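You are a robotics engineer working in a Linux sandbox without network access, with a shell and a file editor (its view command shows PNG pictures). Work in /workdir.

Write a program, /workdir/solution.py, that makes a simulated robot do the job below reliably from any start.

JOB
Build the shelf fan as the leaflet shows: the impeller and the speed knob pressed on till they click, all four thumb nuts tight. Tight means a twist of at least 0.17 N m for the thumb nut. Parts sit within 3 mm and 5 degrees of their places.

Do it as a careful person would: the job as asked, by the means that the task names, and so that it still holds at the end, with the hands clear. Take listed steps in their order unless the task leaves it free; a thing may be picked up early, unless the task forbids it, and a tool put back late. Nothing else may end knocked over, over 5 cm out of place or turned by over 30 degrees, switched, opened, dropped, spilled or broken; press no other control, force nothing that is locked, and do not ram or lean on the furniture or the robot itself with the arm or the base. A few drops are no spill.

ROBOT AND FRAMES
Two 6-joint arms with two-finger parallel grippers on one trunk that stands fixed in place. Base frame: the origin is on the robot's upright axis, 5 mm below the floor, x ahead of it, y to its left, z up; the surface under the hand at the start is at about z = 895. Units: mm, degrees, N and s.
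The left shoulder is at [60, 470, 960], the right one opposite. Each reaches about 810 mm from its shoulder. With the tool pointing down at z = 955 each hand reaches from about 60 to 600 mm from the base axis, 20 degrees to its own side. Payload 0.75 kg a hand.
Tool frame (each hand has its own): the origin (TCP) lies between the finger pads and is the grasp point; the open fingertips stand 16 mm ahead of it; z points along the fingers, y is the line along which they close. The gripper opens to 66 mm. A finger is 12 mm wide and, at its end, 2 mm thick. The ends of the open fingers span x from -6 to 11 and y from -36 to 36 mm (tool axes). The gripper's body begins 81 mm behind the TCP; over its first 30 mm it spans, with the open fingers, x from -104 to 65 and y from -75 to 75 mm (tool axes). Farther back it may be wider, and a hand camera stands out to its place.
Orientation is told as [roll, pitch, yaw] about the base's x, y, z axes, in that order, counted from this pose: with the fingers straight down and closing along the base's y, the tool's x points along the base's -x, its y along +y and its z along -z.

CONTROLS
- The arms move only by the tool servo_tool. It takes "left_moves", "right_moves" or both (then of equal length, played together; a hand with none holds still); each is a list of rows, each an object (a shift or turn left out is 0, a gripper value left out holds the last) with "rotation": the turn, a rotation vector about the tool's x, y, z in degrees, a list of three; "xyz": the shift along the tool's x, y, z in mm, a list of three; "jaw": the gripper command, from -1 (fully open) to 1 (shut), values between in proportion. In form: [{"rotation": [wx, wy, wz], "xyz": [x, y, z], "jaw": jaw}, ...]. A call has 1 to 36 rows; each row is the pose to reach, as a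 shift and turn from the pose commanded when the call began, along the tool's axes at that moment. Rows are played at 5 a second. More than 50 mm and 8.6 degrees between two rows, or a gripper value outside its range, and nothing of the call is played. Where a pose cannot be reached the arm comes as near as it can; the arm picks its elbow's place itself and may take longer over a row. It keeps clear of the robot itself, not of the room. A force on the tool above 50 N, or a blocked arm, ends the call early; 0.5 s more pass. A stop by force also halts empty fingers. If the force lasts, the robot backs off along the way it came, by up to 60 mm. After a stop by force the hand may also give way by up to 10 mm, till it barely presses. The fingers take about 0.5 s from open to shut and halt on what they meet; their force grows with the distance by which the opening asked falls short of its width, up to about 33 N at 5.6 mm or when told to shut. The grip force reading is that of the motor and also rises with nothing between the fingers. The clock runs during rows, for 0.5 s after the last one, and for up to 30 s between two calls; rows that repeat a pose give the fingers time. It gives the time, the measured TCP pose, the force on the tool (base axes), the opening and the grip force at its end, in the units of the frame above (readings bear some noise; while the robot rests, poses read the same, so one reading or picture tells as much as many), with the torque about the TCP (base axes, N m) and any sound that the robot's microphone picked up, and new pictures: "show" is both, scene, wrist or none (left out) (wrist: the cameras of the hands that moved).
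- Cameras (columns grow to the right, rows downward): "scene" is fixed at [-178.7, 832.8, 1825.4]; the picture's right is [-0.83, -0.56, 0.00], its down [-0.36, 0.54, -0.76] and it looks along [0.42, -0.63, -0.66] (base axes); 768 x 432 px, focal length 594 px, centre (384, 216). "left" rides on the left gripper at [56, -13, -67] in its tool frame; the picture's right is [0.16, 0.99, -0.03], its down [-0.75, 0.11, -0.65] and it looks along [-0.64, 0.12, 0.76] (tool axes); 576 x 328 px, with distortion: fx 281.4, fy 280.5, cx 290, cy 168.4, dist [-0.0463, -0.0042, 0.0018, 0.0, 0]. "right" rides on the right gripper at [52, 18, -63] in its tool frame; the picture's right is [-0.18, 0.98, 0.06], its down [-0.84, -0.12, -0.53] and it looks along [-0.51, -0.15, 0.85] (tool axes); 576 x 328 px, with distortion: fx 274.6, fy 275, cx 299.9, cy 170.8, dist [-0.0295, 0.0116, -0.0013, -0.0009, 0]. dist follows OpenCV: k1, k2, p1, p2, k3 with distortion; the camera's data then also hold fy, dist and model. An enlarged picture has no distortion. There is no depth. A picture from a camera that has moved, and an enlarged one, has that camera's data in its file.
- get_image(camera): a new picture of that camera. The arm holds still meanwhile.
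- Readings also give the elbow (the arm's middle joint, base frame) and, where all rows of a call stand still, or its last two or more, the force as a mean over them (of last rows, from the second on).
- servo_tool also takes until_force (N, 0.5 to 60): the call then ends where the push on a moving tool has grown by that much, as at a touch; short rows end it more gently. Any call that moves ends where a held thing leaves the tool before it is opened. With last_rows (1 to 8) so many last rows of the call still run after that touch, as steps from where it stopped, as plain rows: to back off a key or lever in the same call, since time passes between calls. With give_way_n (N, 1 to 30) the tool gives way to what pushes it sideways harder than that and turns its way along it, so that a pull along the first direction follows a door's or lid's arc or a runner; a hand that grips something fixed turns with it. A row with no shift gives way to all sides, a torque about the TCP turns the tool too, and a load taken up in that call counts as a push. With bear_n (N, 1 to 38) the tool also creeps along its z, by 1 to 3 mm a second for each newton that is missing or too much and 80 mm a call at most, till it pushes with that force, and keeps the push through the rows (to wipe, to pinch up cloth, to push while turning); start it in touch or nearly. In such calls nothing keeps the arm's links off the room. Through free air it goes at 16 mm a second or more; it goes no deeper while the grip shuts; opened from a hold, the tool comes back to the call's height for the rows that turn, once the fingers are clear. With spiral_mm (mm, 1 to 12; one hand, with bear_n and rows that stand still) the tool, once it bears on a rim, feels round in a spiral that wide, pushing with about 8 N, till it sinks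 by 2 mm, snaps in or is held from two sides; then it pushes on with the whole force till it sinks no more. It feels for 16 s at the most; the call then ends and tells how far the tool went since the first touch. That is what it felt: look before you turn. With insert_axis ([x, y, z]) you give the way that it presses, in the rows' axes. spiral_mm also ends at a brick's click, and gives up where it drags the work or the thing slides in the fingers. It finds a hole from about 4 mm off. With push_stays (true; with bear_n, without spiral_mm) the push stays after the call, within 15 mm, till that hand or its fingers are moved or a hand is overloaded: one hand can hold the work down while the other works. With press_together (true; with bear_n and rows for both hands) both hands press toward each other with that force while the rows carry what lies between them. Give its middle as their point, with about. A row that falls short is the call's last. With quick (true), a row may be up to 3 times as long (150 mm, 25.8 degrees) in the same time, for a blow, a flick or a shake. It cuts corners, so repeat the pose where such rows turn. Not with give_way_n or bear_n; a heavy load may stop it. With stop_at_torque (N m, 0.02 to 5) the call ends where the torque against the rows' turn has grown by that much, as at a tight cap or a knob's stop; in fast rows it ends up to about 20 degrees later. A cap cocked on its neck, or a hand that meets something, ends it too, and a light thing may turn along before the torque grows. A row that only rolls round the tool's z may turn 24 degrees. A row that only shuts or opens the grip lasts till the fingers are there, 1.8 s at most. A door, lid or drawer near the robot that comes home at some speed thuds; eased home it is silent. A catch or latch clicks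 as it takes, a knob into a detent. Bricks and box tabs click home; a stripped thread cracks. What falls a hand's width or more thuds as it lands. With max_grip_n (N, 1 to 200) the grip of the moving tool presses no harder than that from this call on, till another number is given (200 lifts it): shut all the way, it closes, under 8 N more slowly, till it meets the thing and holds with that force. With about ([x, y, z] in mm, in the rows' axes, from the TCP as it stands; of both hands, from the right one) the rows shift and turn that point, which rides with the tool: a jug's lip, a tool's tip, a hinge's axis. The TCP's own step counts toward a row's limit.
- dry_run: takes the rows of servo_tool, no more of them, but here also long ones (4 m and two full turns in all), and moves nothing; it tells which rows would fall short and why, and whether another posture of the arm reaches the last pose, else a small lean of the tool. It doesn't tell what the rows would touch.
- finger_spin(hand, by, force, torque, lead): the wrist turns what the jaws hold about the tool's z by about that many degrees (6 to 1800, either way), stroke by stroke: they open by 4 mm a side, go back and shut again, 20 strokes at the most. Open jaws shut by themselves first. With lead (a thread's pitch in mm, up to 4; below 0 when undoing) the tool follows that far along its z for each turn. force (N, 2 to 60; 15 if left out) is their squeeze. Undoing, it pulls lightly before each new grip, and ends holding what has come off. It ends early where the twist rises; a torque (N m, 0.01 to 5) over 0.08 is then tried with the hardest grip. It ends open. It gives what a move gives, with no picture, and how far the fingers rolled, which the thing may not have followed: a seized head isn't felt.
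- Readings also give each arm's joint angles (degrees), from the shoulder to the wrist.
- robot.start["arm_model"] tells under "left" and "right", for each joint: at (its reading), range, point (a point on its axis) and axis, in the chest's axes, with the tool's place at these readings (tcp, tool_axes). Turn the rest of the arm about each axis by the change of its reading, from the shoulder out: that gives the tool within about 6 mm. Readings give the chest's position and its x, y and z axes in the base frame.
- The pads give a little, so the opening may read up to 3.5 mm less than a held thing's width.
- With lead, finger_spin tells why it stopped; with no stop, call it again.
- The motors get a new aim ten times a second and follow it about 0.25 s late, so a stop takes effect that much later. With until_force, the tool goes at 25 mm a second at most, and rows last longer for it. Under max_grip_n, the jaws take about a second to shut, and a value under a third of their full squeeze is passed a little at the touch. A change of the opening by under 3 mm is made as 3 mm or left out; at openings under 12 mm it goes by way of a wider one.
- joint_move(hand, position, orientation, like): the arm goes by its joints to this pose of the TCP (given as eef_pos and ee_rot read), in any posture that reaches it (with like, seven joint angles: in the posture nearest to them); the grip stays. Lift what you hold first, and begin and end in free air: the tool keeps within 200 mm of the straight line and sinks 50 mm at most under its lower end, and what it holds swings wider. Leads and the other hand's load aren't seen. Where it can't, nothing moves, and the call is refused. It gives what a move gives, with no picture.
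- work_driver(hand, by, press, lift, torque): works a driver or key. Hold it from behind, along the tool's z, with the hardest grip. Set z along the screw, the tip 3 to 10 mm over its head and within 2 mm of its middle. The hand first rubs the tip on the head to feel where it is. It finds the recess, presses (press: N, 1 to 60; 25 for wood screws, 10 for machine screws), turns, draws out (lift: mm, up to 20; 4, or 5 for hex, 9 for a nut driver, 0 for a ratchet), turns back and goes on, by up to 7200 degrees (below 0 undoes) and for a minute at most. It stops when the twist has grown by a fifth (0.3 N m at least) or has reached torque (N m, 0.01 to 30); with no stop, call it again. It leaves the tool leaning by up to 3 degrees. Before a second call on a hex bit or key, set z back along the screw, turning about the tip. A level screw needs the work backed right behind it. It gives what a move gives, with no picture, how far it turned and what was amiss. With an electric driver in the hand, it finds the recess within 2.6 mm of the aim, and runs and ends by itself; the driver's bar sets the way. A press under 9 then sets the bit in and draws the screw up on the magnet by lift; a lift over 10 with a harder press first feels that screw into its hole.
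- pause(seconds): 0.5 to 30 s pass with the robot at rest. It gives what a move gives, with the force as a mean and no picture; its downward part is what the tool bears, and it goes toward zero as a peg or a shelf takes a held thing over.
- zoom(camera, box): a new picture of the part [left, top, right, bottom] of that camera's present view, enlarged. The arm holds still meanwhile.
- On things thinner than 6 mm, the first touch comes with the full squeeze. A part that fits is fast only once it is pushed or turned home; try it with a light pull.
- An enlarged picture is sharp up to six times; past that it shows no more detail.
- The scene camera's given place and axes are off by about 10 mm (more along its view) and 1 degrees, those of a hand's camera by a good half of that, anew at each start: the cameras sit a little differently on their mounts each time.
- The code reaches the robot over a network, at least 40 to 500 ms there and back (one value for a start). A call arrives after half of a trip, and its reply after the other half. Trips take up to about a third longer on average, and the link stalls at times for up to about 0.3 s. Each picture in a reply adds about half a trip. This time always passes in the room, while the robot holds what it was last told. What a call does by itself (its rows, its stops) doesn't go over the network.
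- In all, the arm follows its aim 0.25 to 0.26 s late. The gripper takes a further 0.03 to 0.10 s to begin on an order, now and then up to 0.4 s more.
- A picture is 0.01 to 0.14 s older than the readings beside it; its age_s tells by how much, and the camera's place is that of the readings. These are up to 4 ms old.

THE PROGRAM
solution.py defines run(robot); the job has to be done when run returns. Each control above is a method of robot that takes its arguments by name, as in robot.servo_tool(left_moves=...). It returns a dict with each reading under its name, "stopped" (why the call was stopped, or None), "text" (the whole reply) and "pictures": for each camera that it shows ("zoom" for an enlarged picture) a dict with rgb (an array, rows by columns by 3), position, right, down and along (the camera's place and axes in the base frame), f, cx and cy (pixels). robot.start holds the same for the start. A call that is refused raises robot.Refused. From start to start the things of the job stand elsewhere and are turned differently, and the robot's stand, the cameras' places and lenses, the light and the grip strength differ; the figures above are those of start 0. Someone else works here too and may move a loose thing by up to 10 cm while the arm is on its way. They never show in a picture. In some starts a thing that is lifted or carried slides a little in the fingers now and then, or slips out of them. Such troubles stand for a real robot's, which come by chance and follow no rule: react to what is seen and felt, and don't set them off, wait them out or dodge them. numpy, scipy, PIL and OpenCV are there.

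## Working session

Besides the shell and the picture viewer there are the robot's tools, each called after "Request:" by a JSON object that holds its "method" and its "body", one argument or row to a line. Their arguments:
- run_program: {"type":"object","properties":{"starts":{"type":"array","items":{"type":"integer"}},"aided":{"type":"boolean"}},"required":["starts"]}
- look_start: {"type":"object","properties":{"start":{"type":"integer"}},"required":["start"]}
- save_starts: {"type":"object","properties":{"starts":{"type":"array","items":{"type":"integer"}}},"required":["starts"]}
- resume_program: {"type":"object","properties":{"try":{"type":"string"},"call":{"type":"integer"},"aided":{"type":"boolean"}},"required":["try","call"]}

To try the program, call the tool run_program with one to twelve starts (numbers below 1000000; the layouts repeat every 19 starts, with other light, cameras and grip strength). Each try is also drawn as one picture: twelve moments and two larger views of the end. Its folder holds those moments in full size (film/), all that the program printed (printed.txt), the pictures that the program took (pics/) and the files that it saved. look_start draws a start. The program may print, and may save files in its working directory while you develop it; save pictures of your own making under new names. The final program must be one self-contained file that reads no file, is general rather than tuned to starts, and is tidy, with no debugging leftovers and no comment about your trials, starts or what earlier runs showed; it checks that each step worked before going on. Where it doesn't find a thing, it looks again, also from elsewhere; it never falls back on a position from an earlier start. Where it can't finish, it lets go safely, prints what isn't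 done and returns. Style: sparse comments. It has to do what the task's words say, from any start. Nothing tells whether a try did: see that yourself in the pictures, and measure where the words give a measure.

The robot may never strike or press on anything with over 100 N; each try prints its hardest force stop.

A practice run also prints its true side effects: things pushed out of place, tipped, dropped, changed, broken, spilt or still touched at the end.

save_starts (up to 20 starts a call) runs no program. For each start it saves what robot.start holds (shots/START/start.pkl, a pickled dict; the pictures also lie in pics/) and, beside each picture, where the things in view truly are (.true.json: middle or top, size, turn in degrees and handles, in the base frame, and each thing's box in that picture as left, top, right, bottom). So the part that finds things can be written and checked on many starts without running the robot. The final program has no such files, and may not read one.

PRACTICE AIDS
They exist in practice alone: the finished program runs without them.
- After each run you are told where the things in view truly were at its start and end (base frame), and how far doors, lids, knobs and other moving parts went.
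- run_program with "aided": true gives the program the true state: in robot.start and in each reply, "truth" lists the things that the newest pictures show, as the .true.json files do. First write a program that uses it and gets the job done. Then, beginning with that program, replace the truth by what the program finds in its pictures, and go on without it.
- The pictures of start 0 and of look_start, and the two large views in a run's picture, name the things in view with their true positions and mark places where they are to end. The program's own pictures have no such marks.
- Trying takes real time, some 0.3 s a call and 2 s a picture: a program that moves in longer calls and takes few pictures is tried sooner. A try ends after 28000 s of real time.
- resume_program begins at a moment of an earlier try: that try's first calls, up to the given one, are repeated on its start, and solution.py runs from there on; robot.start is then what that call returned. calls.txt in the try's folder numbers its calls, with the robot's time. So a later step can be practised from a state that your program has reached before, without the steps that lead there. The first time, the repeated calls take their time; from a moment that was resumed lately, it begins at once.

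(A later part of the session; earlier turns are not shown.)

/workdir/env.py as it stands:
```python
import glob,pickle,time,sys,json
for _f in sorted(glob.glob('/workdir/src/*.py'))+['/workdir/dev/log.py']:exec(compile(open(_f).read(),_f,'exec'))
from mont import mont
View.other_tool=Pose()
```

```bash
cd /workdir && ls && wc -l src/*.py dev/*.py && cat dev/log.py && cat mk.sh && cat t.py
```

```text
R.pkl
__pycache__
an1.py
an2.py
an3.py
ba.py
ba2.py
bp.py
dev
dims.json
dims.py
ed.py
env.py
last.sh
lay.py
mk.sh
mont.py
pics
plot.py
prep.py
runs
shots
sm.sh
solution.py
src
src_old
start0
sv
t.py
t_cal.py
t_find.py
t_fing.py
t_plan.py
t_sweep.py
   160 src/a_core.py
   220 src/b_camera.py
   295 src/c_arm.py
   217 src/d_fit.py
    75 src/e_shapes.py
   231 src/f_find.py
   233 src/g_plan.py
   413 src/h_job.py
   126 dev/base0.py
    20 dev/common.py
    59 dev/log.py
    23 dev/m_a.py
    13 dev/m_b.py
    24 dev/m_c.py
    34 dev/m_collect.py
    10 dev/m_survey.py
    12 dev/m_x.py
    44 dev/shapes.py
  2209 total

import pickle as _pk, time as _time, os as _os, copy as _copy
np.set_printoptions(precision=2,suppress=True,linewidth=200)
_NF=None
def nprint(*a,**k):
    global _NF
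    if 'LOG' not in globals():return print(*a)
    _NF=_NF or open('notes.txt','w');print(*a,file=_NF,flush=True)
class Log:
    def __init__(s,robot):
        s.r=robot;s.log=[];s.Refused=robot.Refused;s.start=robot.start;s.truth=robot.start.get('truth',[]);s.t=0
    def __getattr__(s,n):
        if n.startswith('__'):raise AttributeError(n)
        def f(**k):
            d=getattr(s.r,n)(**k)
            if 'truth' in d:s.truth=d['truth']
            s.t=d.get('time_s',s.t)
            if s.t>LIMIT:raise SystemExit('dev time limit')
            s.log.append((n,k,{a:b for a,b in d.items() if a!='pictures'}))
            if n not in('zoom','get_image'):
                for l in d['text'].split('\n'):
                    if not l.startswith(('time_s','left_','right_','chest')) and 'joints allow' not in l and 'as a mean' not in l and 'stops so far' not in l and 'torque grew' not in l:nprint('   >>',len(s.log),l)
            return d
        return f
    def save(s): _pk.dump(({a:b for a,b in s.start.items() if a!='pictures'},s.log),open('log.pkl','wb'))
def thing(n): return [t for t in LOG.truth if t['name'].endswith(n)]
class _P(_pk.Pickler):
    def persistent_id(s,o):
        if isinstance(o,Log):return 'LOG'
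        if isinstance(o,Shape):return [k for k,v in globals().items() if v is o][0]
        if (isinstance(o,type) or callable(o)) and globals().get(getattr(o,'__name__',''),None) is o and getattr(o,'__module__','')==Pose.__module__:return o.__name__
class _U(_pk.Unpickler):
    def persistent_load(s,n): return globals().get(n)
def dump(o,f):
    with open(f,'wb') as g:_P(g).dump(o)
def load(f): return _U(open(f,'rb')).load()
real_run=run
def main(robot): real_run(robot)
def run(robot):
    global LOG
    LOG=Log(robot)
    try: main(LOG)
    finally: LOG.save();note('END')
def checkpoint(job):
    n=len(LOG.log)+globals().get('BASE',0);note('=== seat',sum(s.done for s in job.seats),'call',n);h=job.planner.hands;job.planner.hands={};dump(job,'job_%d.pkl'%n);job.planner.hands=h
def note(*a):nprint('%4d %5.0f'%(len(LOG.log),LOG.t) if 'LOG' in globals() else '',*[round(float(x),2) if isinstance(x,(float,np.floating)) else x for x in a],flush=True)
def draw(view,parts,k=1,others=None):
    im=cv2.resize(view.rgb,None,fx=k,fy=k,interpolation=cv2.INTER_CUBIC)
    for p in parts:
        P=p.visible_edges(view,parts if others is None else others)[0]
        for u in ((view.project(P)+.5)*k-.5):cv2.circle(im,tuple((u*8).round().astype(int)),5,(0,255,0),-1,cv2.LINE_AA,3)
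    return np.ascontiguousarray(im[::-1,::-1])
def show(tag,fit):
    note(tag,fit.parts[0].shape.name,'q',fit.quality,'ev',fit.evidence,fit.parts[0].pose.p,'tilt',fit.parts[0].pose.tilt,'wob',np.abs(fit.wobble).max())
    for i,v in enumerate(fit.views[:2]):cv2.imwrite('d%04d_%s%d.jpg'%(len(LOG.log),tag,i),draw(v,fit.parts,1,fit.others)[...,::-1])
LIMIT=2600
def nut_yaw(nut):
    T=[t for t in thing('nut') if norm(np.array(t['centre'])-nut.middle)<25]
    return T[0]['yaw'] if T else ''
# bash mk.sh            -> whole job with logging ; bash mk.sh TRY CALL -> resume from a checkpoint
cat src/*.py dev/log.py > solution.py
if [ -n "$2" ]; then cat >> solution.py <<F
BASE=$2
_Job=Job
def main(robot):
    global Job
    job=load('/workdir/runs/$1/job_$2.pkl');job.rig.robot=robot
    n=sum(s.done for s in job.seats);job.seats=job.seats[:n+${3:-12}]
    init=_Job.__init__;_Job.__init__=lambda s,r:s.__dict__.update(job.__dict__)
    real_run(robot)
F
fi
exec(open('env.py').read())
import os
from PIL import Image
job=load('runs/021_start42/job_950.pkl');kit=job.kit
v=job.rig.arms[0].wide;t=time.time()
kit.move(Pose((5,-4,0)))
print(kit.follow(job.built,v),time.time()-t)
job=load('runs/021_start43/'+sorted(f for f in os.listdir('runs/021_start43') if f.startswith('job'))[-1]);arm=job.rig.arms[0]
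for p in job.kit.all(SPACER):
  if p.pose.tilt>30:
    t=time.time();pl=job.planner.towards(p,job.seats[1]);print(p.pose.axis,180-pl.hold.tilt,pl.cost,pl.target.pose.p,pl.lie.tilt,arm.joints(pl.pick()),time.time()-t)
    r=arm.route(arm.drawn_in(pl.pick(16)),job.height);print(len(r),np.abs(np.diff(r,axis=0)).max(0))
    arm.q=arm.joints(pl.pick(25));arm.read=arm.chain.forward(arm.q);r=arm.route(pl.place(17),job.height);print(len(r),np.abs(np.diff(r,axis=0)).max(0),[round(arm.pose_at(q).p[2]) for q in r])
```

```bash
cd /workdir && cat src/h_job.py
```

```text
# ---------------------------------------------------------------- the job

TIGHT = 0.17


class Job:
    def __init__(self, robot):
        self.rig, self.seats = Rig(robot), []
        self.part = self.carried = None
        self.drawn_nearer = False

    @property
    def height(self):
        """The tool's height for crossing the bench."""
        return self.kit.board.pose.p[2] + 125

    @property
    def built(self):
        return [self.kit.plate] + [seat.part for seat in self.seats if seat.part]

    @property
    def loose(self):
        return [part for part in self.kit.parts if part not in self.built]

    def nearer_arm(self, point):
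        return min(self.rig.arms, key=lambda arm: norm(point - arm.chain.shoulder))

    def withdraw(self, arm):
        rest = Pose((260, 400 * arm.sign, self.height + 60), leaning(0, -20 * arm.sign))
        if norm(arm.pose.p - rest.p) > 30:
            arm.travel(rest, self.height)

    def reach(self, arm, pose, width=None):
        self.withdraw(self.rig.other(arm))
        arm.travel(arm.drawn_in(pose), self.height, width)

    # ------------------------------------------------------------ looking

    def get_bearings(self):
        views = survey(self.rig)
        self.rig.feel_friction()
        calibration = Calibration(self.rig.arms)
        calibration.fit(views)
        chart = Chart(views)
        kit = self.kit = Kit(chart)
        for shape in kit.CONTENTS:
            kit.find(chart, shape)
        for arm in self.rig.arms[::-1]:
            views += [self.look(arm, kit.plate.at((u, 0, 25)), 100, swing) for u, swing in ((0, -25), (-35, 25))]
        fit = kit.adjust(views, calibration)
        note('adjust', fit.quality, kit.scale, [a.slack for a in self.rig.arms], [s.name for s in kit.CONTENTS if kit.missing(s)])
        self.planner = Planner(self.rig, kit)
        studs = sorted(FAN + CORNERS, key=lambda at: -kit.plate.at(np.r_[at, 0])[0])
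        self.seats = [Seat(kit.plate, shape, at, *heights) for shape, places, heights in (
            (SPACER, studs, (PLATE_TOP, 3.4, STUD_TOP)),
            (FRAME, [FAN], (14.4, 15.4, STUD_TOP)),
            (IMPELLER, [FAN], (21.0, 22.8, 52.4)),
            (GUARD, [FAN], (52.4, 53.4, STUD_TOP)),
            (NUT, studs, (55.9, 60.9, STUD_TOP)),
            (KNOB, [SHAFT], (27.0, 29.0, SHAFT_TOP))) for at in places]

    def face(self, arm, point, radius, swing=0, lean=0):
        """Takes the camera to where it sees a ball round the point past the fingertips."""
        camera = self.rig.camera_mount(arm).p
        for slant in range(lean, 46, 5):
            R = leaning(slant, arm.azimuth(point) + swing)
            sight = R @ unit(TIP + X * (10 + radius / 4) - camera)
            distance = max(110 + radius, (point[2] - (R @ camera)[2] - self.height + 15) / sight[2])
            pose = Pose(point - R @ camera - distance * sight, R)
            if arm.joints(pose) is not None:
                break
        self.reach(arm, pose, OPENING)

    def look(self, arm, point, radius, swing=0, lean=0):
        self.face(arm, point, radius, swing, lean)
        return self.rig.close_up(arm, point, radius)

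    def inspect(self, part):
        """Looks closely at a loose part; says whether it is there."""
        arm, middle = self.nearer_arm(part.middle), part.middle
        views = [self.look(arm, middle, part.shape.radius + 14, swing, lean) for swing, lean in ((35, 20), (-15, 0))]
        fit = self.kit.locate(part, views)
        show('inspect', fit)
        return fit.quality > SEEN

    def search(self, shape, near):
        """Looks for one more part of this shape, first near the point, then all over the bench."""
        kit = self.kit
        grid = [kit.board.at((u, v, 0)) for u in np.linspace(-1, 1, 7) * BOARD_HALF[0] for v in (-140, -10, 120)]
        for point in [kit.resting(near).p] + sorted(grid, key=lambda p: norm(p - near)):
            arm, views, known = self.nearer_arm(point), [], len(kit.parts)
            for swing in (35, -50):
                self.face(arm, point, 110, swing)
                views.append(self.rig.picture(arm))
            for group in (views, views[:1], views[1:]):
                kit.find(Chart(group, point[:2] - 160, point[:2] + 160), shape)
            note('search', point, [p.pose.p for p in kit.parts[known:]])
            for part in kit.parts[known:]:
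                if not self.inspect(part):
                    kit.parts.remove(part)
            if len(kit.parts) > known:
                return

    def refit(self, part, view, free):
        """Corrects the part's pose by one more picture, if that shows it."""
        before = part.pose
        fit = Fit([part], free, [view], self.kit.parts).search(4).refine()
        show('refit', fit)
        note('   by', before.step_to(part.pose))
        if fit.quality < SEEN - 0.05:
            part.pose = before
        return part.pose is not before

    def glance(self, arm, part, lift=0.3):
        view = self.rig.close_up(arm, part.middle, part.shape.radius + 8)
        if not self.refit(part, view, freedom(1.2, lift, 0.1, 0.5)):
            raise Trouble(f"the {part.shape.name} is not where it was")

    def is_seated(self, seat, part, rise):
        """Looks where the plate now is, and whether the part sits on its seat at about this height."""
        arm = min(self.rig.arms, key=lambda arm: norm(arm.pose.p - seat.pose.p))
        for swing in (0, -35, 35):
            view = self.look(arm, (seat.pose.p + 2 * self.kit.plate.at((-15, 0, 40))) / 3, 90, swing)
            part.pose = seat.pose.shifted(Z * rise)
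            if self.kit.follow([other for other in self.built if other is not part] + [part], view):
                view = self.rig.close_up(arm, part.middle, part.shape.radius + 12)
                seen, offset = self.refit(part, view, freedom(1, 1.5, 1, 0.5)), seat.pose.local(part.pose.p)
                note('seated?', seen, offset, part.pose.tilt)
                if seen and norm(offset[:2]) < 2.5 and offset[2] < rise + 2.5 and part.pose.tilt < 5:
                    return True
            arm = self.nearer_arm(seat.pose.p)
        return False

    # ------------------------------------------------------------ handling

    def pick(self, plan):
        arm, part = plan.arm, plan.part
        self.reach(arm, plan.pick(part.shape.height - part.shape.grip_above + 5), plan.opening)
        self.glance(arm, part)
        arm.settle(plan.pick(12), tolerance=2, level=8)
        arm.nudge(plan.pick(3))
        arm.nudge(plan.pick())
        arm.settle(plan.pick(), tolerance=1)
        note('at pick', plan.pick().step_to(arm.pose), arm.force)
        if norm(arm.pose(TIP) - plan.pick()(TIP)) > 4:
            raise Trouble(f"the fingers did not get round the {part.shape.name}")
        hold = arm.pose.inverse() * part.pose
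        arm.grip(0)
        self.carried, plan.hold = plan, hold.shifted(-Y * hold.p[1])
        arm.go(arm.drawn_in(plan.pick(25)), 10)

    def holds(self, plan):
        plan.part.pose = plan.arm.pose * plan.hold
        return plan.arm.width > 3

    def check_hold(self, plan):
        """Measures how the part sits in the fingers."""
        arm, part = plan.arm, plan.part
        if not self.holds(plan):
            raise Trouble(f"the {part.shape.name} is not in the fingers")
        view, before = self.rig.close_up(arm, part.middle, part.shape.radius + 8), part.pose
        near, far = (Fit([Part(part.shape, before, part.scale)], k * freedom(1, 1, 3, 1.5), [view]).search(4 * k).refine()
                     for k in (1, 3))
        fit = far if far.quality > near.quality + 0.03 else near
        show('hold', fit)
        note('   moved in hand', before.step_to(fit.parts[0].pose), arm.width, near.quality, far.quality)
        if fit.quality < SEEN:
            raise Trouble(f"the {part.shape.name} sits badly in the fingers")
        part.pose = fit.parts[0].pose
        plan.hold = arm.pose.inverse() * part.pose

    def lower(self, plan):
        """Lowers the held part to its target, with a wiggle or two where it catches."""
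        arm, shortfall, free, wiggles = plan.arm, 0.0, plan.arm.offset, 2 * (plan.depth > 0)
        while plan.risen > 0.8 and self.holds(plan):
            before = plan.risen
            aim = max(0.0, before - (3 if before > plan.depth - 4 or before < 5 else min(10, before - 2)))
            if shortfall < (12 if arm.force[2] < 6.5 else 1):
                arm.nudge(plan.place(aim), plan.hold.p)
            elif wiggles and before > 2:
                arm.wiggle(plan.place(before), plan.hold.p)
                wiggles, shortfall = wiggles - 1, 4.0
                note('WIGGLE', before, plan.risen)
            else:
                break
            if plan.risen > (aim + before) / 2 or arm.force[2] > 6.5:
                shortfall += max(plan.risen - aim, 3 * (before < 2), 0.5)
            else:
                shortfall, free = 0.0, arm.offset
            note('  lower', aim, plan.target.pose.local(arm.pose(plan.hold.p)), arm.force, shortfall)
        arm.offset = free

    def put(self, plan):
        arm, part = plan.arm, plan.part
        hover = plan.depth + HOVER
        self.reach(arm, plan.place(hover + 12))
        for aside in [np.zeros(3)] * 2 + list(1.5 * toward(np.array([0, 120, 240]))):
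            if plan.depth:
                self.check_hold(plan)
                if self.planner.clearance(arm, plan.place(), part) < -2.5:
                    raise Trouble(f"the {part.shape.name} has turned in the fingers")
            if plan.risen > hover + 8:
                arm.nudge(arm.drawn_in(plan.place(hover + 5)), plan.hold.p)
            plan.aside = aside
            arm.settle(plan.place(hover), plan.hold.p, 0.6 if plan.depth else 3, 3)
            self.lower(plan)
            if plan.risen < max(2.0, plan.depth - 30) or not plan.depth:
                break
            note('BLOCKED', plan.risen)
            arm.go(plan.place(hover + 3), 8)
            arm.trim()
        else:
            raise Trouble(f"the {part.shape.name} does not go onto its seat")
        if arm.force[2] > 5:
            arm.go(arm.pose)
        self.holds(plan)
        arm.grip(part.width + 8)
        self.carried = None
        arm.go(arm.drawn_in(plan.place(max(hover, 15) + 8)), 10)

    def let_go(self):
        """Sets down what is held, and lifts the hands off the work."""
        plan = self.carried
        if plan:
            plan.arm.grip(0)
            if not self.holds(plan):
                plan.part.pose, self.carried = self.kit.resting(plan.part.middle, plan.part.pose.yaw), None
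            elif self.planner.park(plan):
                self.put(plan)
            else:
                raise Trouble(f"there is no room to set the {plan.part.shape.name} down")
        for arm in self.rig.arms:
            if arm.pose.p[2] < self.height - 25:
                arm.go(arm.pose)
                arm.grip(arm.width + 8)
                arm.go(arm.drawn_in(arm.pose.shifted(Z * (self.height - arm.pose.p[2]))), 15)

    # ------------------------------------------------------------ fastening

    def press(self, seat):
        """Pushes on the part's top with shut fingers till it clicks."""
        part, (arm, lean, low, high) = seat.part, self.planner.sweep(seat)
        R = seat.pose.R @ leaning(lean, (low + high) / 2)
        touch = Pose(part.at(Z * part.shape.height) - R @ (TIP + X * min(4, lean)), R)
        note('press', arm.side, lean, high - low)
        self.reach(arm, touch.shifted(Z * 12), 0)
        arm.settle(touch.shifted(Z * 4), tolerance=1)
        arm.nudge(touch)
        for _ in range(16):
            if self.rig.clicked or arm.force[2] > 42 or not arm.bear(-4 * Z):
                break
            note('  bear', touch.step_to(arm.pose), arm.force)
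        arm.go(arm.pose)
        arm.go(arm.drawn_in(touch.shifted(Z * 20)), 10)
        if not self.rig.clicked:
            raise Trouble(f"the {part.shape.name} did not click")

    def screw(self, seat):
        """Runs the nut down stroke by stroke, till a slow turn in a fresh grip meets the twist asked for."""
        def hand(by):
            return Pose(nut.pose.p, seat.pose.R) * grasp(nut, lean, high - by)

        def swing(poses, **options):
            return self.rig.play({arm: arm.led(arm.track(poses + poses[-1:]))}, quick=True, **options)

        def twist(by, step, shift=0.0, **options):
            shares = np.linspace(0, 1, int(by / step) + 3)[1:]
            return swing([arm.pose.turned(-by * s * seat.pose.axis, nut.pose.p).shifted(shift * s) for s in shares], **options)

        nut, (arm, lean, low, high) = seat.part, self.planner.sweep(seat)
        note('screw', arm.side, lean, high - low)
        # The loose board is kept from creeping; at the end of the arm's reach it is drawn a little nearer.
        outward, span = toward(arm.azimuth(nut.pose.p)), high - low
        home = nut.pose.p - 18 * outward * (span < 36 and not self.drawn_nearer)
        stiff, turned, total, limits = False, span / 2, 0.0, [0.2, 0.27, 0.34]
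        self.reach(arm, hand(turned).shifted(Z * 16), nut.width + 10)
        arm.settle(arm.drawn_in(hand(turned).shifted(Z * 8)), tolerance=2, level=5)
        drawing = norm(home - nut.pose.p) > 1
        while total < 2900:
            swing([arm.drawn_in(hand(turned * s), 5) for s in np.linspace(1, 0, int(abs(turned) / 20) + 3)[1:]])
            arm.trim()
            before = nut.pose.p
            self.glance(arm, nut, 0.8)
            self.kit.move(Pose((nut.pose.p - before) * [1, 1, 0]), nut)
            creep = (nut.pose.p - home) @ outward
            if drawing and creep < 3:
                self.drawn_nearer = True
                return self.screw(seat)
            arm.settle(arm.drawn_in(hand(0), 5), tolerance=1.3)
            note('  at', hand(0).step_to(arm.pose)[:3], 'rise', seat.pose.local(nut.pose.p)[2], 'creep', creep, nut.pose.p - home, nut_yaw(nut))
            arm.grip(0)
            start, stroke = arm.pose, min(max(span - 8, 12), 36) if stiff else span
            through = twist(stroke, 2 if stiff else 20, -Z - outward * np.clip(0.7 * creep, -3, 3) * (not stiff),
                            stop_at_torque=limits[0])
            note('  stroke', stiff, through, limits[0], 'turned', turn_vector(start.R @ arm.pose.R.T)[2], arm.force, arm.torque, arm.width)
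            if stiff and (not through or len(limits) < 3):
                twist(8, 2)
                note('  last', arm.torque)
                limits = [] if through else limits[1:]
            turned = wrap(heading(start.R[:, 1]) - heading(arm.pose.R[:, 1]) - stroke / 2) + stroke / 2
            arm.grip(nut.width + 10)
            if not limits:
                return arm.go(arm.drawn_in(arm.pose.shifted(Z * 25)), 10)
            stiff, total = not through, total + max(turned, 20)
        raise Trouble("a thumb nut did not get tight")

    # ------------------------------------------------------------ the leaflet's steps

    def next_plan(self, seat):
        """The move that brings a part onto the seat, or nearer to it, or clears the way for it."""
        def on_hand():
            return [part for part in self.loose if part.shape is seat.shape]

        planner = self.planner
        if not on_hand():
            self.search(seat.shape, max(self.loose + [self.kit.board], key=lambda part: part.shape.height).middle)
        if not on_hand():
            raise Missing(f"a {seat.shape.name} was not found")
        plan = cheapest(planner.direct(part, seat) for part in on_hand())
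        part = self.part = plan.part if plan else min(on_hand(), key=lambda part: part.middle[0])
        if not self.inspect(part):
            raise Trouble(f"the {part.shape.name} is not where it was")
        plan = planner.towards(part, seat)
        for other in sorted(self.loose, key=lambda other: other.distance(part.middle)):
            if not plan and other is not part and other.distance(part.middle) < 100:
                self.part = other
                plan = self.inspect(other) and planner.aside(other, part.middle)
        plan = plan or planner.aside(part)
        if not plan:
            raise Trouble(f"no hand gets at the {part.shape.name}")
        note('PLAN', plan.part.shape.name, plan.arm.side, 'lean', 180 - plan.hold.tilt, 'cost', plan.cost, type(plan.target).__name__, plan.target.pose.p, plan.lie.p[2])
        return plan

    def advance(self, seat):
        if not seat.part:
            plan = self.next_plan(seat)
            self.part = plan.part
            self.pick(plan)
            self.rig.clicked = False
            if plan.target is not seat:
                self.check_hold(plan)
            self.put(plan)
            if plan.target is not seat:
                return
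            if not self.is_seated(seat, plan.part, seat.loose):
                raise Trouble(f"the {seat.shape.name} is not on its seat")
            seat.part = plan.part
        if seat.shape in (IMPELLER, KNOB, NUT):
            self.screw(seat) if seat.shape is NUT else self.press(seat)
            if not self.is_seated(seat, seat.part, 0):
                raise Trouble(f"the {seat.shape.name} is not home")
        seat.done = True

    def recover(self, seat):
        """Frees the hands and finds out where the last part has got to."""
        self.let_go()
        part, self.part = self.part, None
        if part:
            place = part.pose
            near = part.shape is seat.shape and norm((place.p - seat.pose.p)[:2]) < 15
            seat.part = None
            if near and self.is_seated(seat, part, seat.loose):
                seat.part = self.part = part
                return
            part.pose = place
            if not self.inspect(part):
                self.kit.parts.remove(part)
                self.search(part.shape, place.p)

    def fill(self, seat):
        trouble = None
        for _ in range(12):
            try:
                if trouble:
                    self.recover(seat)
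                trouble = None
                self.advance(seat)
            except Missing:
                raise
            except Trouble as error:
                trouble = error
                print(f"Trying again: {trouble}.")
                note('TROUBLE', trouble)
            if seat.done:
                return
        raise Trouble(f"the {seat.shape.name} could not be fitted")

    def build(self):
        if not self.seats:
            self.get_bearings()
        for seat in self.seats:
            if not seat.done:
                checkpoint(self)
                self.fill(seat)

    def finish(self):
        if self.seats:
            self.let_go()
            for arm in self.rig.arms:
                self.withdraw(arm)


def run(robot):
    job = Job(robot)
    for stage in (job.build, job.finish):
        try:
            stage()
        except (Trouble, robot.Refused) as trouble:
            print(f"Stopped: {trouble}.")
    left = [seat.shape.name for seat in job.seats if not seat.done] if job.seats else ["all parts"]
    print("Not fitted: " + ", ".join(left) + "." if left else "The fan is built.")
```

```bash
cd /workdir && cat src/a_core.py src/c_arm.py
```

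```text
"""Builds the shelf fan: spacers, frame, impeller, guard, thumb nuts, speed knob."""
import cv2
import numpy as np
from scipy.linalg import block_diag
from scipy.ndimage import gaussian_filter1d, maximum_filter
from scipy.spatial.transform import Rotation

X, Y, Z = np.eye(3)
DOWN = np.diag([-1.0, 1.0, -1.0])
JOINTS = [0, 1, 3, 4, 5, 6]
OPENING = 66.0
TIP = np.array([2.7, 0.0, 16.0])


class Trouble(Exception):
    """A step did not work out."""


class Missing(Trouble):
    """A part is nowhere to be seen."""


# ---------------------------------------------------------------- geometry

def norm(v):
    return np.linalg.norm(v, axis=-1)


def unit(v):
    return v / np.maximum(norm(v), 1e-12)[..., None]


def turn(vector):
    return Rotation.from_rotvec(vector, degrees=True).as_matrix()


def turn_vector(matrix):
    return Rotation.from_matrix(matrix).as_rotvec(degrees=True)


def turn_between(a, b):
    return turn(unit(np.cross(a, b)) * angle(a, b))


def angle(a, b):
    return np.degrees(np.arctan2(norm(np.cross(a, b)), np.sum(a * b, axis=-1)))


def heading(v):
    return np.degrees(np.arctan2(v[1], v[0]))


def toward(degrees):
    a = np.radians(degrees)
    return np.stack([np.cos(a), np.sin(a), 0 * a], -1)


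def wrap(degrees, period=360.0):
    return (degrees + period / 2) % period - period / 2


def skew(v):
    return np.cross(np.eye(3), v[..., None, :])


class Pose:
    def __init__(self, p=(0, 0, 0), R=np.eye(3)):
        self.p, self.R = np.array(p, float), np.array(R, float)

    def __mul__(self, other):
        return Pose(self(other.p), self.R @ other.R)

    def __call__(self, points):
        return np.asarray(points, float) @ self.R.T + self.p

    def local(self, points):
        return (np.asarray(points, float) - self.p) @ self.R

    def inverse(self):
        return Pose(-self.p @ self.R, self.R.T)

    def shifted(self, by):
        return Pose(self.p + by, self.R)

    def turned(self, vector, about=None):
        about = self.p if about is None else about
        R = turn(vector)
        return Pose(about + R @ (self.p - about), R @ self.R)

    def moved(self, step):
        return self.turned(step[3:6]).shifted(step[:3])

    def step_to(self, other):
        return np.r_[other.p - self.p, turn_vector(other.R @ self.R.T)]

    @property
    def axis(self):
        return self.R[:, 2]

    @property
    def tilt(self):
        return angle(self.axis, Z)

    @property
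    def yaw(self):
        return heading(self.R[:, 0])


def leaning(lean, azimuth, roll=0.0):
    """Tool axes with the fingers leaning out towards the azimuth."""
    return turn(Z * azimuth) @ turn(X * roll) @ turn(-Y * lean) @ DOWN


class Chain:
    """Forward and inverse kinematics of one arm."""

    def __init__(self, start, side):
        model = start["arm_model"][side]
        chest = Pose(start["chest position"], np.array(start["chest axes"]).T)
        self.rest = np.array(model["at"])[JOINTS]
        self.low, self.high = np.array(model["range"])[JOINTS].T
        self.points = chest(np.array(model["point"])[JOINTS])
        self.axes = unit(np.array(model["axis"])[JOINTS] @ chest.R.T)
        self.cross = skew(self.axes)
        axes = Rotation.from_matrix(chest.R @ np.array(model["tool_axes"]).T)
        self.tool = Pose(chest(model["tcp"]), axes.as_matrix())
        self.shoulder = self.points[1]

    def links(self, q):
        a = np.radians(q - self.rest)[:, None, None]
        turns = np.eye(3) + np.sin(a) * self.cross + (1 - np.cos(a)) * (self.cross @ self.cross)
        R, t, points, axes = np.eye(3), np.zeros(3), [], []
        for point, axis, Q in zip(self.points, self.axes, turns):
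            points.append(R @ point + t)
            axes.append(R @ axis)
            t, R = t + R @ (point - Q @ point), R @ Q
        return Pose(t, R) * self.tool, np.array(points), np.array(axes)

    def forward(self, q):
        return self.links(q)[0]

    def levers(self, q):
        """The lever of the hand's weight about each joint."""
        pose, points, axes = self.links(q)
        return -np.cross(axes, pose.p - 120 * pose.axis - points)[:, 2]

    def jacobian(self, q, point=(0, 0, 0)):
        pose, points, axes = self.links(q)
        return pose, np.vstack([np.radians(np.cross(axes, pose(point) - points)).T, axes.T])

    def solve(self, goal, q):
        """Joint angles near q for the goal, or None."""
        for _ in range(30):
            pose, J = self.jacobian(q)
            error = pose.step_to(goal)
            if np.abs(error).max() < 2e-3:
                return q
            step = np.linalg.solve(J.T @ J + 1e-4 * np.eye(6), J.T @ error)
            q = np.clip(q + step * min(1, 25 / np.abs(step).max()), self.low, self.high)
        return None


# ---------------------------------------------------------------- arms

WRIST = 200.0
STRETCH = 596.0
SINKING = np.array([0, 1.0, 0.6, 0, -1.6, 0])
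STIFFNESS = np.array([30, 78, 50, 15, 28, 3])
JERK, REVERSAL_JERK = np.array([[0.5, 0.25, 0.2, 0.04, 0.04, 0.04], [0.9, 2.0, 0.8, 0.08, 0.08, 0.05]])


def jaw(width):
    return float(np.clip(1 - 2 * width / OPENING, -1, 1))


class Arm:
    """One arm, moved by true poses; allows for its joint offsets, sag and friction."""

    def __init__(self, rig, start, side):
        self.rig, self.side, self.chain = rig, side, Chain(start, side)
        self.sign = np.sign(self.chain.shoulder[1])
        self.calibration = np.zeros(len(CALIBRATION_SPREAD))
        self.slack, self.lead, self.offset = np.zeros((3, 6))
        self.take(start)
        self.aim = self.read

    def take(self, reply):
        def reading(name):
            return np.array(reply[f"{self.side}_{name}"], float)

        axes = Rotation.from_euler("xyz", reading("ee_rot"), degrees=True).as_matrix() @ DOWN
        self.read, self.width = Pose(reading("eef_pos"), axes), float(reading("grip_width"))
        self.force, self.torque = reading("ft_force"), reading("ft_torque")
        q = reading("joint angles")[JOINTS]
        pose, J = self.chain.jacobian(q)
        self.q = q + np.linalg.solve(J.T @ J + 0.3 * np.eye(6), J.T @ pose.step_to(self.read))

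    def correction(self, q, calibration=None):
        calibration = self.calibration if calibration is None else calibration
        true = self.chain.forward(q + joint_error(self.chain, q, calibration))
        return true * self.chain.forward(q).inverse()

    def pose_at(self, q):
        return self.chain.forward(q + joint_error(self.chain, q, self.calibration))

    @property
    def pose(self):
        return self.correction(self.q) * self.read

    def azimuth(self, point):
        return heading(point - self.chain.shoulder)

    def stretch(self, pose):
        return norm(pose.p - WRIST * pose.axis - self.chain.shoulder)

    def drawn_in(self, pose, beyond=-2):
        """The pose, shifted towards the shoulder and set straighter until the arm can take it."""
        straighten = turn_vector(turn_between(pose.axis, leaning(10, self.azimuth(pose.p))[:, 2]))
        for share in np.linspace(0, 1, 21):
            near = pose.turned(share * straighten)
            while self.stretch(near) > STRETCH + beyond:
                near = near.shifted(-2 * toward(self.azimuth(near.p - WRIST * near.axis)))
            if self.joints(near, stretch=np.inf) is not None:
                break
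        return near

    def joints(self, goal, near=None, stretch=STRETCH):
        """The joint readings at which the tool truly has this pose, or None."""
        chain = self.chain
        if self.stretch(goal) > stretch:
            return None
        if near is None:
            swing = wrap(self.azimuth(goal.p - WRIST * goal.axis) - self.azimuth(chain.points[4]))
            near = np.array([chain.rest[0] + swing * chain.axes[0, 2], 15, 70, 0, 70, 0])
        q = chain.solve(goal, near)
        if q is None:
            return None
        q = q - joint_error(chain, q, self.calibration)
        return q if np.all((q > chain.low + 4) & (q < chain.high - 4)) and q[4] > 12 else None

    def line(self, goal, start=None, step=40.0, swing=7.5):
        start = start or self.pose
        way = start.step_to(goal)
        n = int(max(1, np.ceil(norm(way[:3]) / step), np.ceil(norm(way[3:]) / swing)))
        return [start.moved(way * i / n) for i in range(1, n + 1)]

    def track(self, poses, start=None):
        """Joint angles along the poses; a stretch that is out of reach is bridged by the joints."""
        steps, way = [-1], [self.q if start is None else start]
        for i, pose in enumerate(poses):
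            q = self.joints(pose, way[-1], STRETCH + 6)
            if q is not None:
                steps.append(i)
                way.append(q)
        if steps[-1] != len(poses) - 1:
            raise Trouble(f"the {self.side} arm can't reach {np.round(poses[-1].p)}")
        return np.array([np.interp(range(len(poses)), steps, column) for column in np.array(way).T]).T

    def dead_band(self, q):
        return self.slack * [1, abs(self.chain.levers(q)[1]) / 400, 1, 1, 1, 1]

    def led(self, track, start=None):
        """The aims for a track: each moving joint's aim runs ahead by its friction's dead band."""
        steps = np.diff(np.vstack([self.q if start is None else start, track]), axis=0)
        aims = []
        for q, step in zip(track, steps):
            moving = np.abs(step) > max(0.005, 0.03 * np.abs(step).max())
            self.lead = np.where(moving, self.dead_band(q) * np.sign(step), self.lead)
            aims.append(q + self.lead + self.offset)
        return np.array(aims)

    @property
    def strain(self):
        """How far each joint's aim lies beyond what its friction and sag explain."""
        aim = self.chain.solve(self.aim, self.q)
        return np.zeros(6) if aim is None else aim - self.q - self.lead - self.offset

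    def trim(self):
        """Takes what the joints now lag behind as the amount to allow for in the next moves."""
        self.offset = self.offset + self.strain

    def go(self, goal, step=30.0):
        return self.rig.play({self: self.led(self.track(self.line(goal, step=step) + [goal]))})

    def route(self, goal, height):
        """A track to the goal by way of the given height."""
        def raised(pose):
            return self.drawn_in(pose.shifted(Z * max(0.0, height - pose.p[2])))

        end = self.joints(goal, stretch=STRETCH + 6)
        if end is None:
            raise Trouble(f"the {self.side} arm can't reach {np.round(goal.p)}")
        up = self.track(self.line(raised(self.pose), step=25))
        last = end - SINKING
        down = self.track(self.line(raised(self.pose_at(last)), self.pose_at(last), 25), last)[::-1]
        across = []
        for q in np.linspace(up[-1], down[0], int(np.abs((down[0] - up[-1]) / [4, 5, 7, 7, 7, 7]).max()) + 2):
            pose = self.pose_at(q)
            lifted = self.joints(raised(pose), q)
            across.append(q if lifted is None else lifted)
        return np.vstack([up, across, down[1:], end - np.outer((1, 0.45, 0.15, 0, 0), SINKING)])

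    def travel(self, goal, height, width=None):
        self.offset = self.offset / 2
        if not self.rig.play({self: self.led(self.route(goal, height))}, width):
            raise Trouble(f"the {self.side} arm was stopped on its way")
        self.trim()

    def nudge(self, goal, point=TIP):
        """One short move to the goal, by those joints whose help outweighs their jerkiness."""
        J = self.chain.jacobian(self.q, point)[1] * np.array([1, 1, 0.5, 0.7, 0.7, 1])[:, None]
        wanted = J @ (self.track([goal])[0] - self.q)
        steps = [np.linalg.lstsq(J * used, wanted, rcond=1e-6)[0] * used for used in np.ndindex((2,) * 6)]
        step = min(steps, key=lambda s: norm(J @ s - wanted) ** 2 + JERK @ (s != 0) + REVERSAL_JERK @ (s * self.lead < 0))
        self.offset = self.offset + 0.7 * self.lead * (step * self.lead < 0)
        ramp = np.r_[np.linspace(0.3, 1, int(norm(goal.p - self.pose.p) / 3) + 2), 1]
        through = self.rig.play({self: self.led(self.q + np.outer(ramp, step))})
        self.trim()
        return through

    def settle(self, goal, point=TIP, tolerance=0.5, level=2.0):
        """Brings the point over its goal; the height is let be once it is nearly right."""
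        for attempt in range(7):
            miss = self.pose(point) - goal(point)
            note("   settle", miss, self.pose.step_to(goal)[3:])
            even = abs(miss[2]) < level
            if even and norm(miss[:2]) < tolerance * (1 + attempt / 8) or self.force[2] > 15:
                break
            self.nudge(goal.shifted(miss * [0.15, 0.15, 1 if even else 0.2]), point)

    def wiggle(self, middle, point):
        """Circles the point round its place in the given pose, and goes on bearing down meanwhile."""
        phases = np.arange(30, 721, 30)
        sizes = np.sin(np.radians(phases / 4))
        poses = [middle.turned(Z * 0.8 * size * np.sin(np.radians(1.5 * phase)), middle(point))
                 .shifted(1.6 * size * toward(phase)) for phase, size in zip(phases, sizes)]
        self.rig.play({self: self.led(self.track(poses))})
        self.trim()

    def bear(self, force):
        """Adds this force to what the fingertips press with."""
        step = self.chain.jacobian(self.q, TIP)[1][:3].T @ force / STIFFNESS
        aim = self.q + self.lead + self.offset + self.strain
        return self.rig.play({self: aim + np.outer((0.35, 0.7, 1, 1, 1), step)})

    def grip(self, width, force=200):
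        return self.rig.servo({self: [{"jaw": jaw(width)}]}, max_grip_n=force)


class Rig:
    """Both arms and their cameras."""

    def __init__(self, robot):
        self.robot = robot
        self.arms = [Arm(self, robot.start, side) for side in ("left", "right")]
        self.clicked = False

    def other(self, arm):
        return self.arms[arm is self.arms[0]]

    def servo(self, rows, **options):
        reply = self.robot.servo_tool(**{f"{arm.side}_moves": r for arm, r in rows.items()}, **options)
        for arm in self.arms:
            arm.take(reply)
        self.clicked |= any(sound in str(reply.get("heard")) for sound in ("snap", "click"))
        return not reply["stopped"] and "out of reach" not in reply["text"]

    def play(self, tracks, width=None, **options):
        """Sends the arms along tracks of joint angles; says whether they got through."""
        stride = 3 if options.get("quick") else 1
        aims = {arm: self.even(arm.aim, map(arm.chain.forward, track), stride) for arm, track in tracks.items()}
        length = max(len(a) for a in aims.values())
        fingers = {} if width is None else {"jaw": jaw(width)}
        done = 0
        while done < length:
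            rows, last = {arm: [] for arm in aims}, {}
            for _ in range(min(36, length - done)):
                last = {arm: a[min(done, len(a) - 1)] for arm, a in aims.items()}
                done += 1
                for arm, aim in last.items():
                    step = arm.aim.inverse() * aim
                    rows[arm].append({"xyz": step.p.tolist(), "rotation": turn_vector(step.R).tolist(), **fingers})
                if any(norm(r[-1]["rotation"]) > 165 for r in rows.values()):
                    break
            through = self.servo(rows, **options)
            for arm in aims:
                arm.aim, arm.offset = (last[arm], arm.offset) if through else (arm.read, np.zeros(6))
            if not through:
                return False
        return True

    @staticmethod
    def even(start, poses, stride):
        """Splits steps that are too long for one row."""
        out = []
        for pose in poses:
            way = start.step_to(pose)
            n = int(max(norm(way[:3]) / 48, norm(way[3:]) / 8.4) / stride) + 1
            out += [start.moved(way * i / n) for i in range(1, n + 1)]
            start = pose
        return out

    def feel_friction(self):
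        """Measures each joint's dead band by a small move there and back."""
        self.play({arm: arm.track(arm.line(Pose((440, 280 * arm.sign, 1070), leaning(20, -25 * arm.sign))))
                   for arm in self.arms})
        rest, ends = {arm: arm.chain.solve(arm.aim, arm.q) for arm in self.arms}, []
        for side in (1, -1):
            ramp = side * np.outer((0, 1, 1.8, 2.3, 2.5, 2.5), (1, 1, -1, 1, 1, 1))
            self.play({arm: q + ramp for arm, q in rest.items()})
            ends.append([arm.q for arm in self.arms])
        for arm, there, back in zip(self.arms, *ends):
            arm.slack = np.clip(2.5 - np.abs(there - back) / 2, 0.1, 1.5)
            arm.slack[1] *= 400 / abs(arm.chain.levers(back)[1])

    def picture(self, arm):
        arm.wide = View(arm, self.robot.get_image(camera=arm.side)["pictures"][arm.side])
        return arm.wide

    def close_up(self, arm, point, radius):
        """An enlarged picture of a ball round the point, as far as the camera has it in view."""
        wide = arm.wide
        c = (arm.pose * self.camera_mount(arm)).local(point)
        depth = max(c[2], 20.0)
        middle = wide.centre + wide.f * c[:2] / depth
        half = wide.size / 2 * np.clip(2 * radius * wide.f * norm(c) / depth ** 2 / wide.size[1], 1 / 6, 0.98)
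        middle = np.clip(middle, half, wide.size - half)
        box = np.r_[middle - half, middle + half].round().astype(int).tolist()
        return View(arm, self.robot.zoom(camera=arm.side, box=box)["pictures"]["zoom"])

    @staticmethod
    def camera_mount(arm):
        c = arm.calibration
        return arm.wide.read_tool.inverse() * arm.wide.read * Pose(c[10:13], turn(c[13:]))


# x, y, z, lean, azimuth and roll of the left hand; the right hand mirrors them.
SURVEY = [(215, 410, 1110, 0, 10, 0), (300, 410, 1080, 10, -15, 10), (370, 390, 1100, 0, 0, 0),
          (400, 370, 1060, 25, -45, 15), (450, 320, 1090, 5, -20, -10), (470, 280, 1080, 5, -80, 5),
          (470, 200, 1050, 20, -60, 20), (440, 130, 1060, 15, -20, -20), (400, 100, 1050, 38, -25, -5),
          (370, 90, 1060, 15, -60, 0), (320, 80, 1060, 10, -5, -18), (240, 170, 1100, 0, -15, -5),
          (300, 290, 1060, 30, -35, 10), (230, 290, 1090, 5, -40, 0)]


def survey(rig):
    views = []
    for i in range(len(SURVEY)):
        tracks = {}
        for k, arm in enumerate(rig.arms):
            x, y, z, lean, azimuth, roll = SURVEY[(i + k * len(SURVEY) // 2) % len(SURVEY)]
            goal = Pose((x, y * arm.sign, z), leaning(lean, azimuth * arm.sign, roll * arm.sign))
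            tracks[arm] = arm.track(arm.line(goal) + [goal])
        rig.play(tracks, OPENING)
        views += [rig.picture(arm) for arm in rig.arms]
    return views
```

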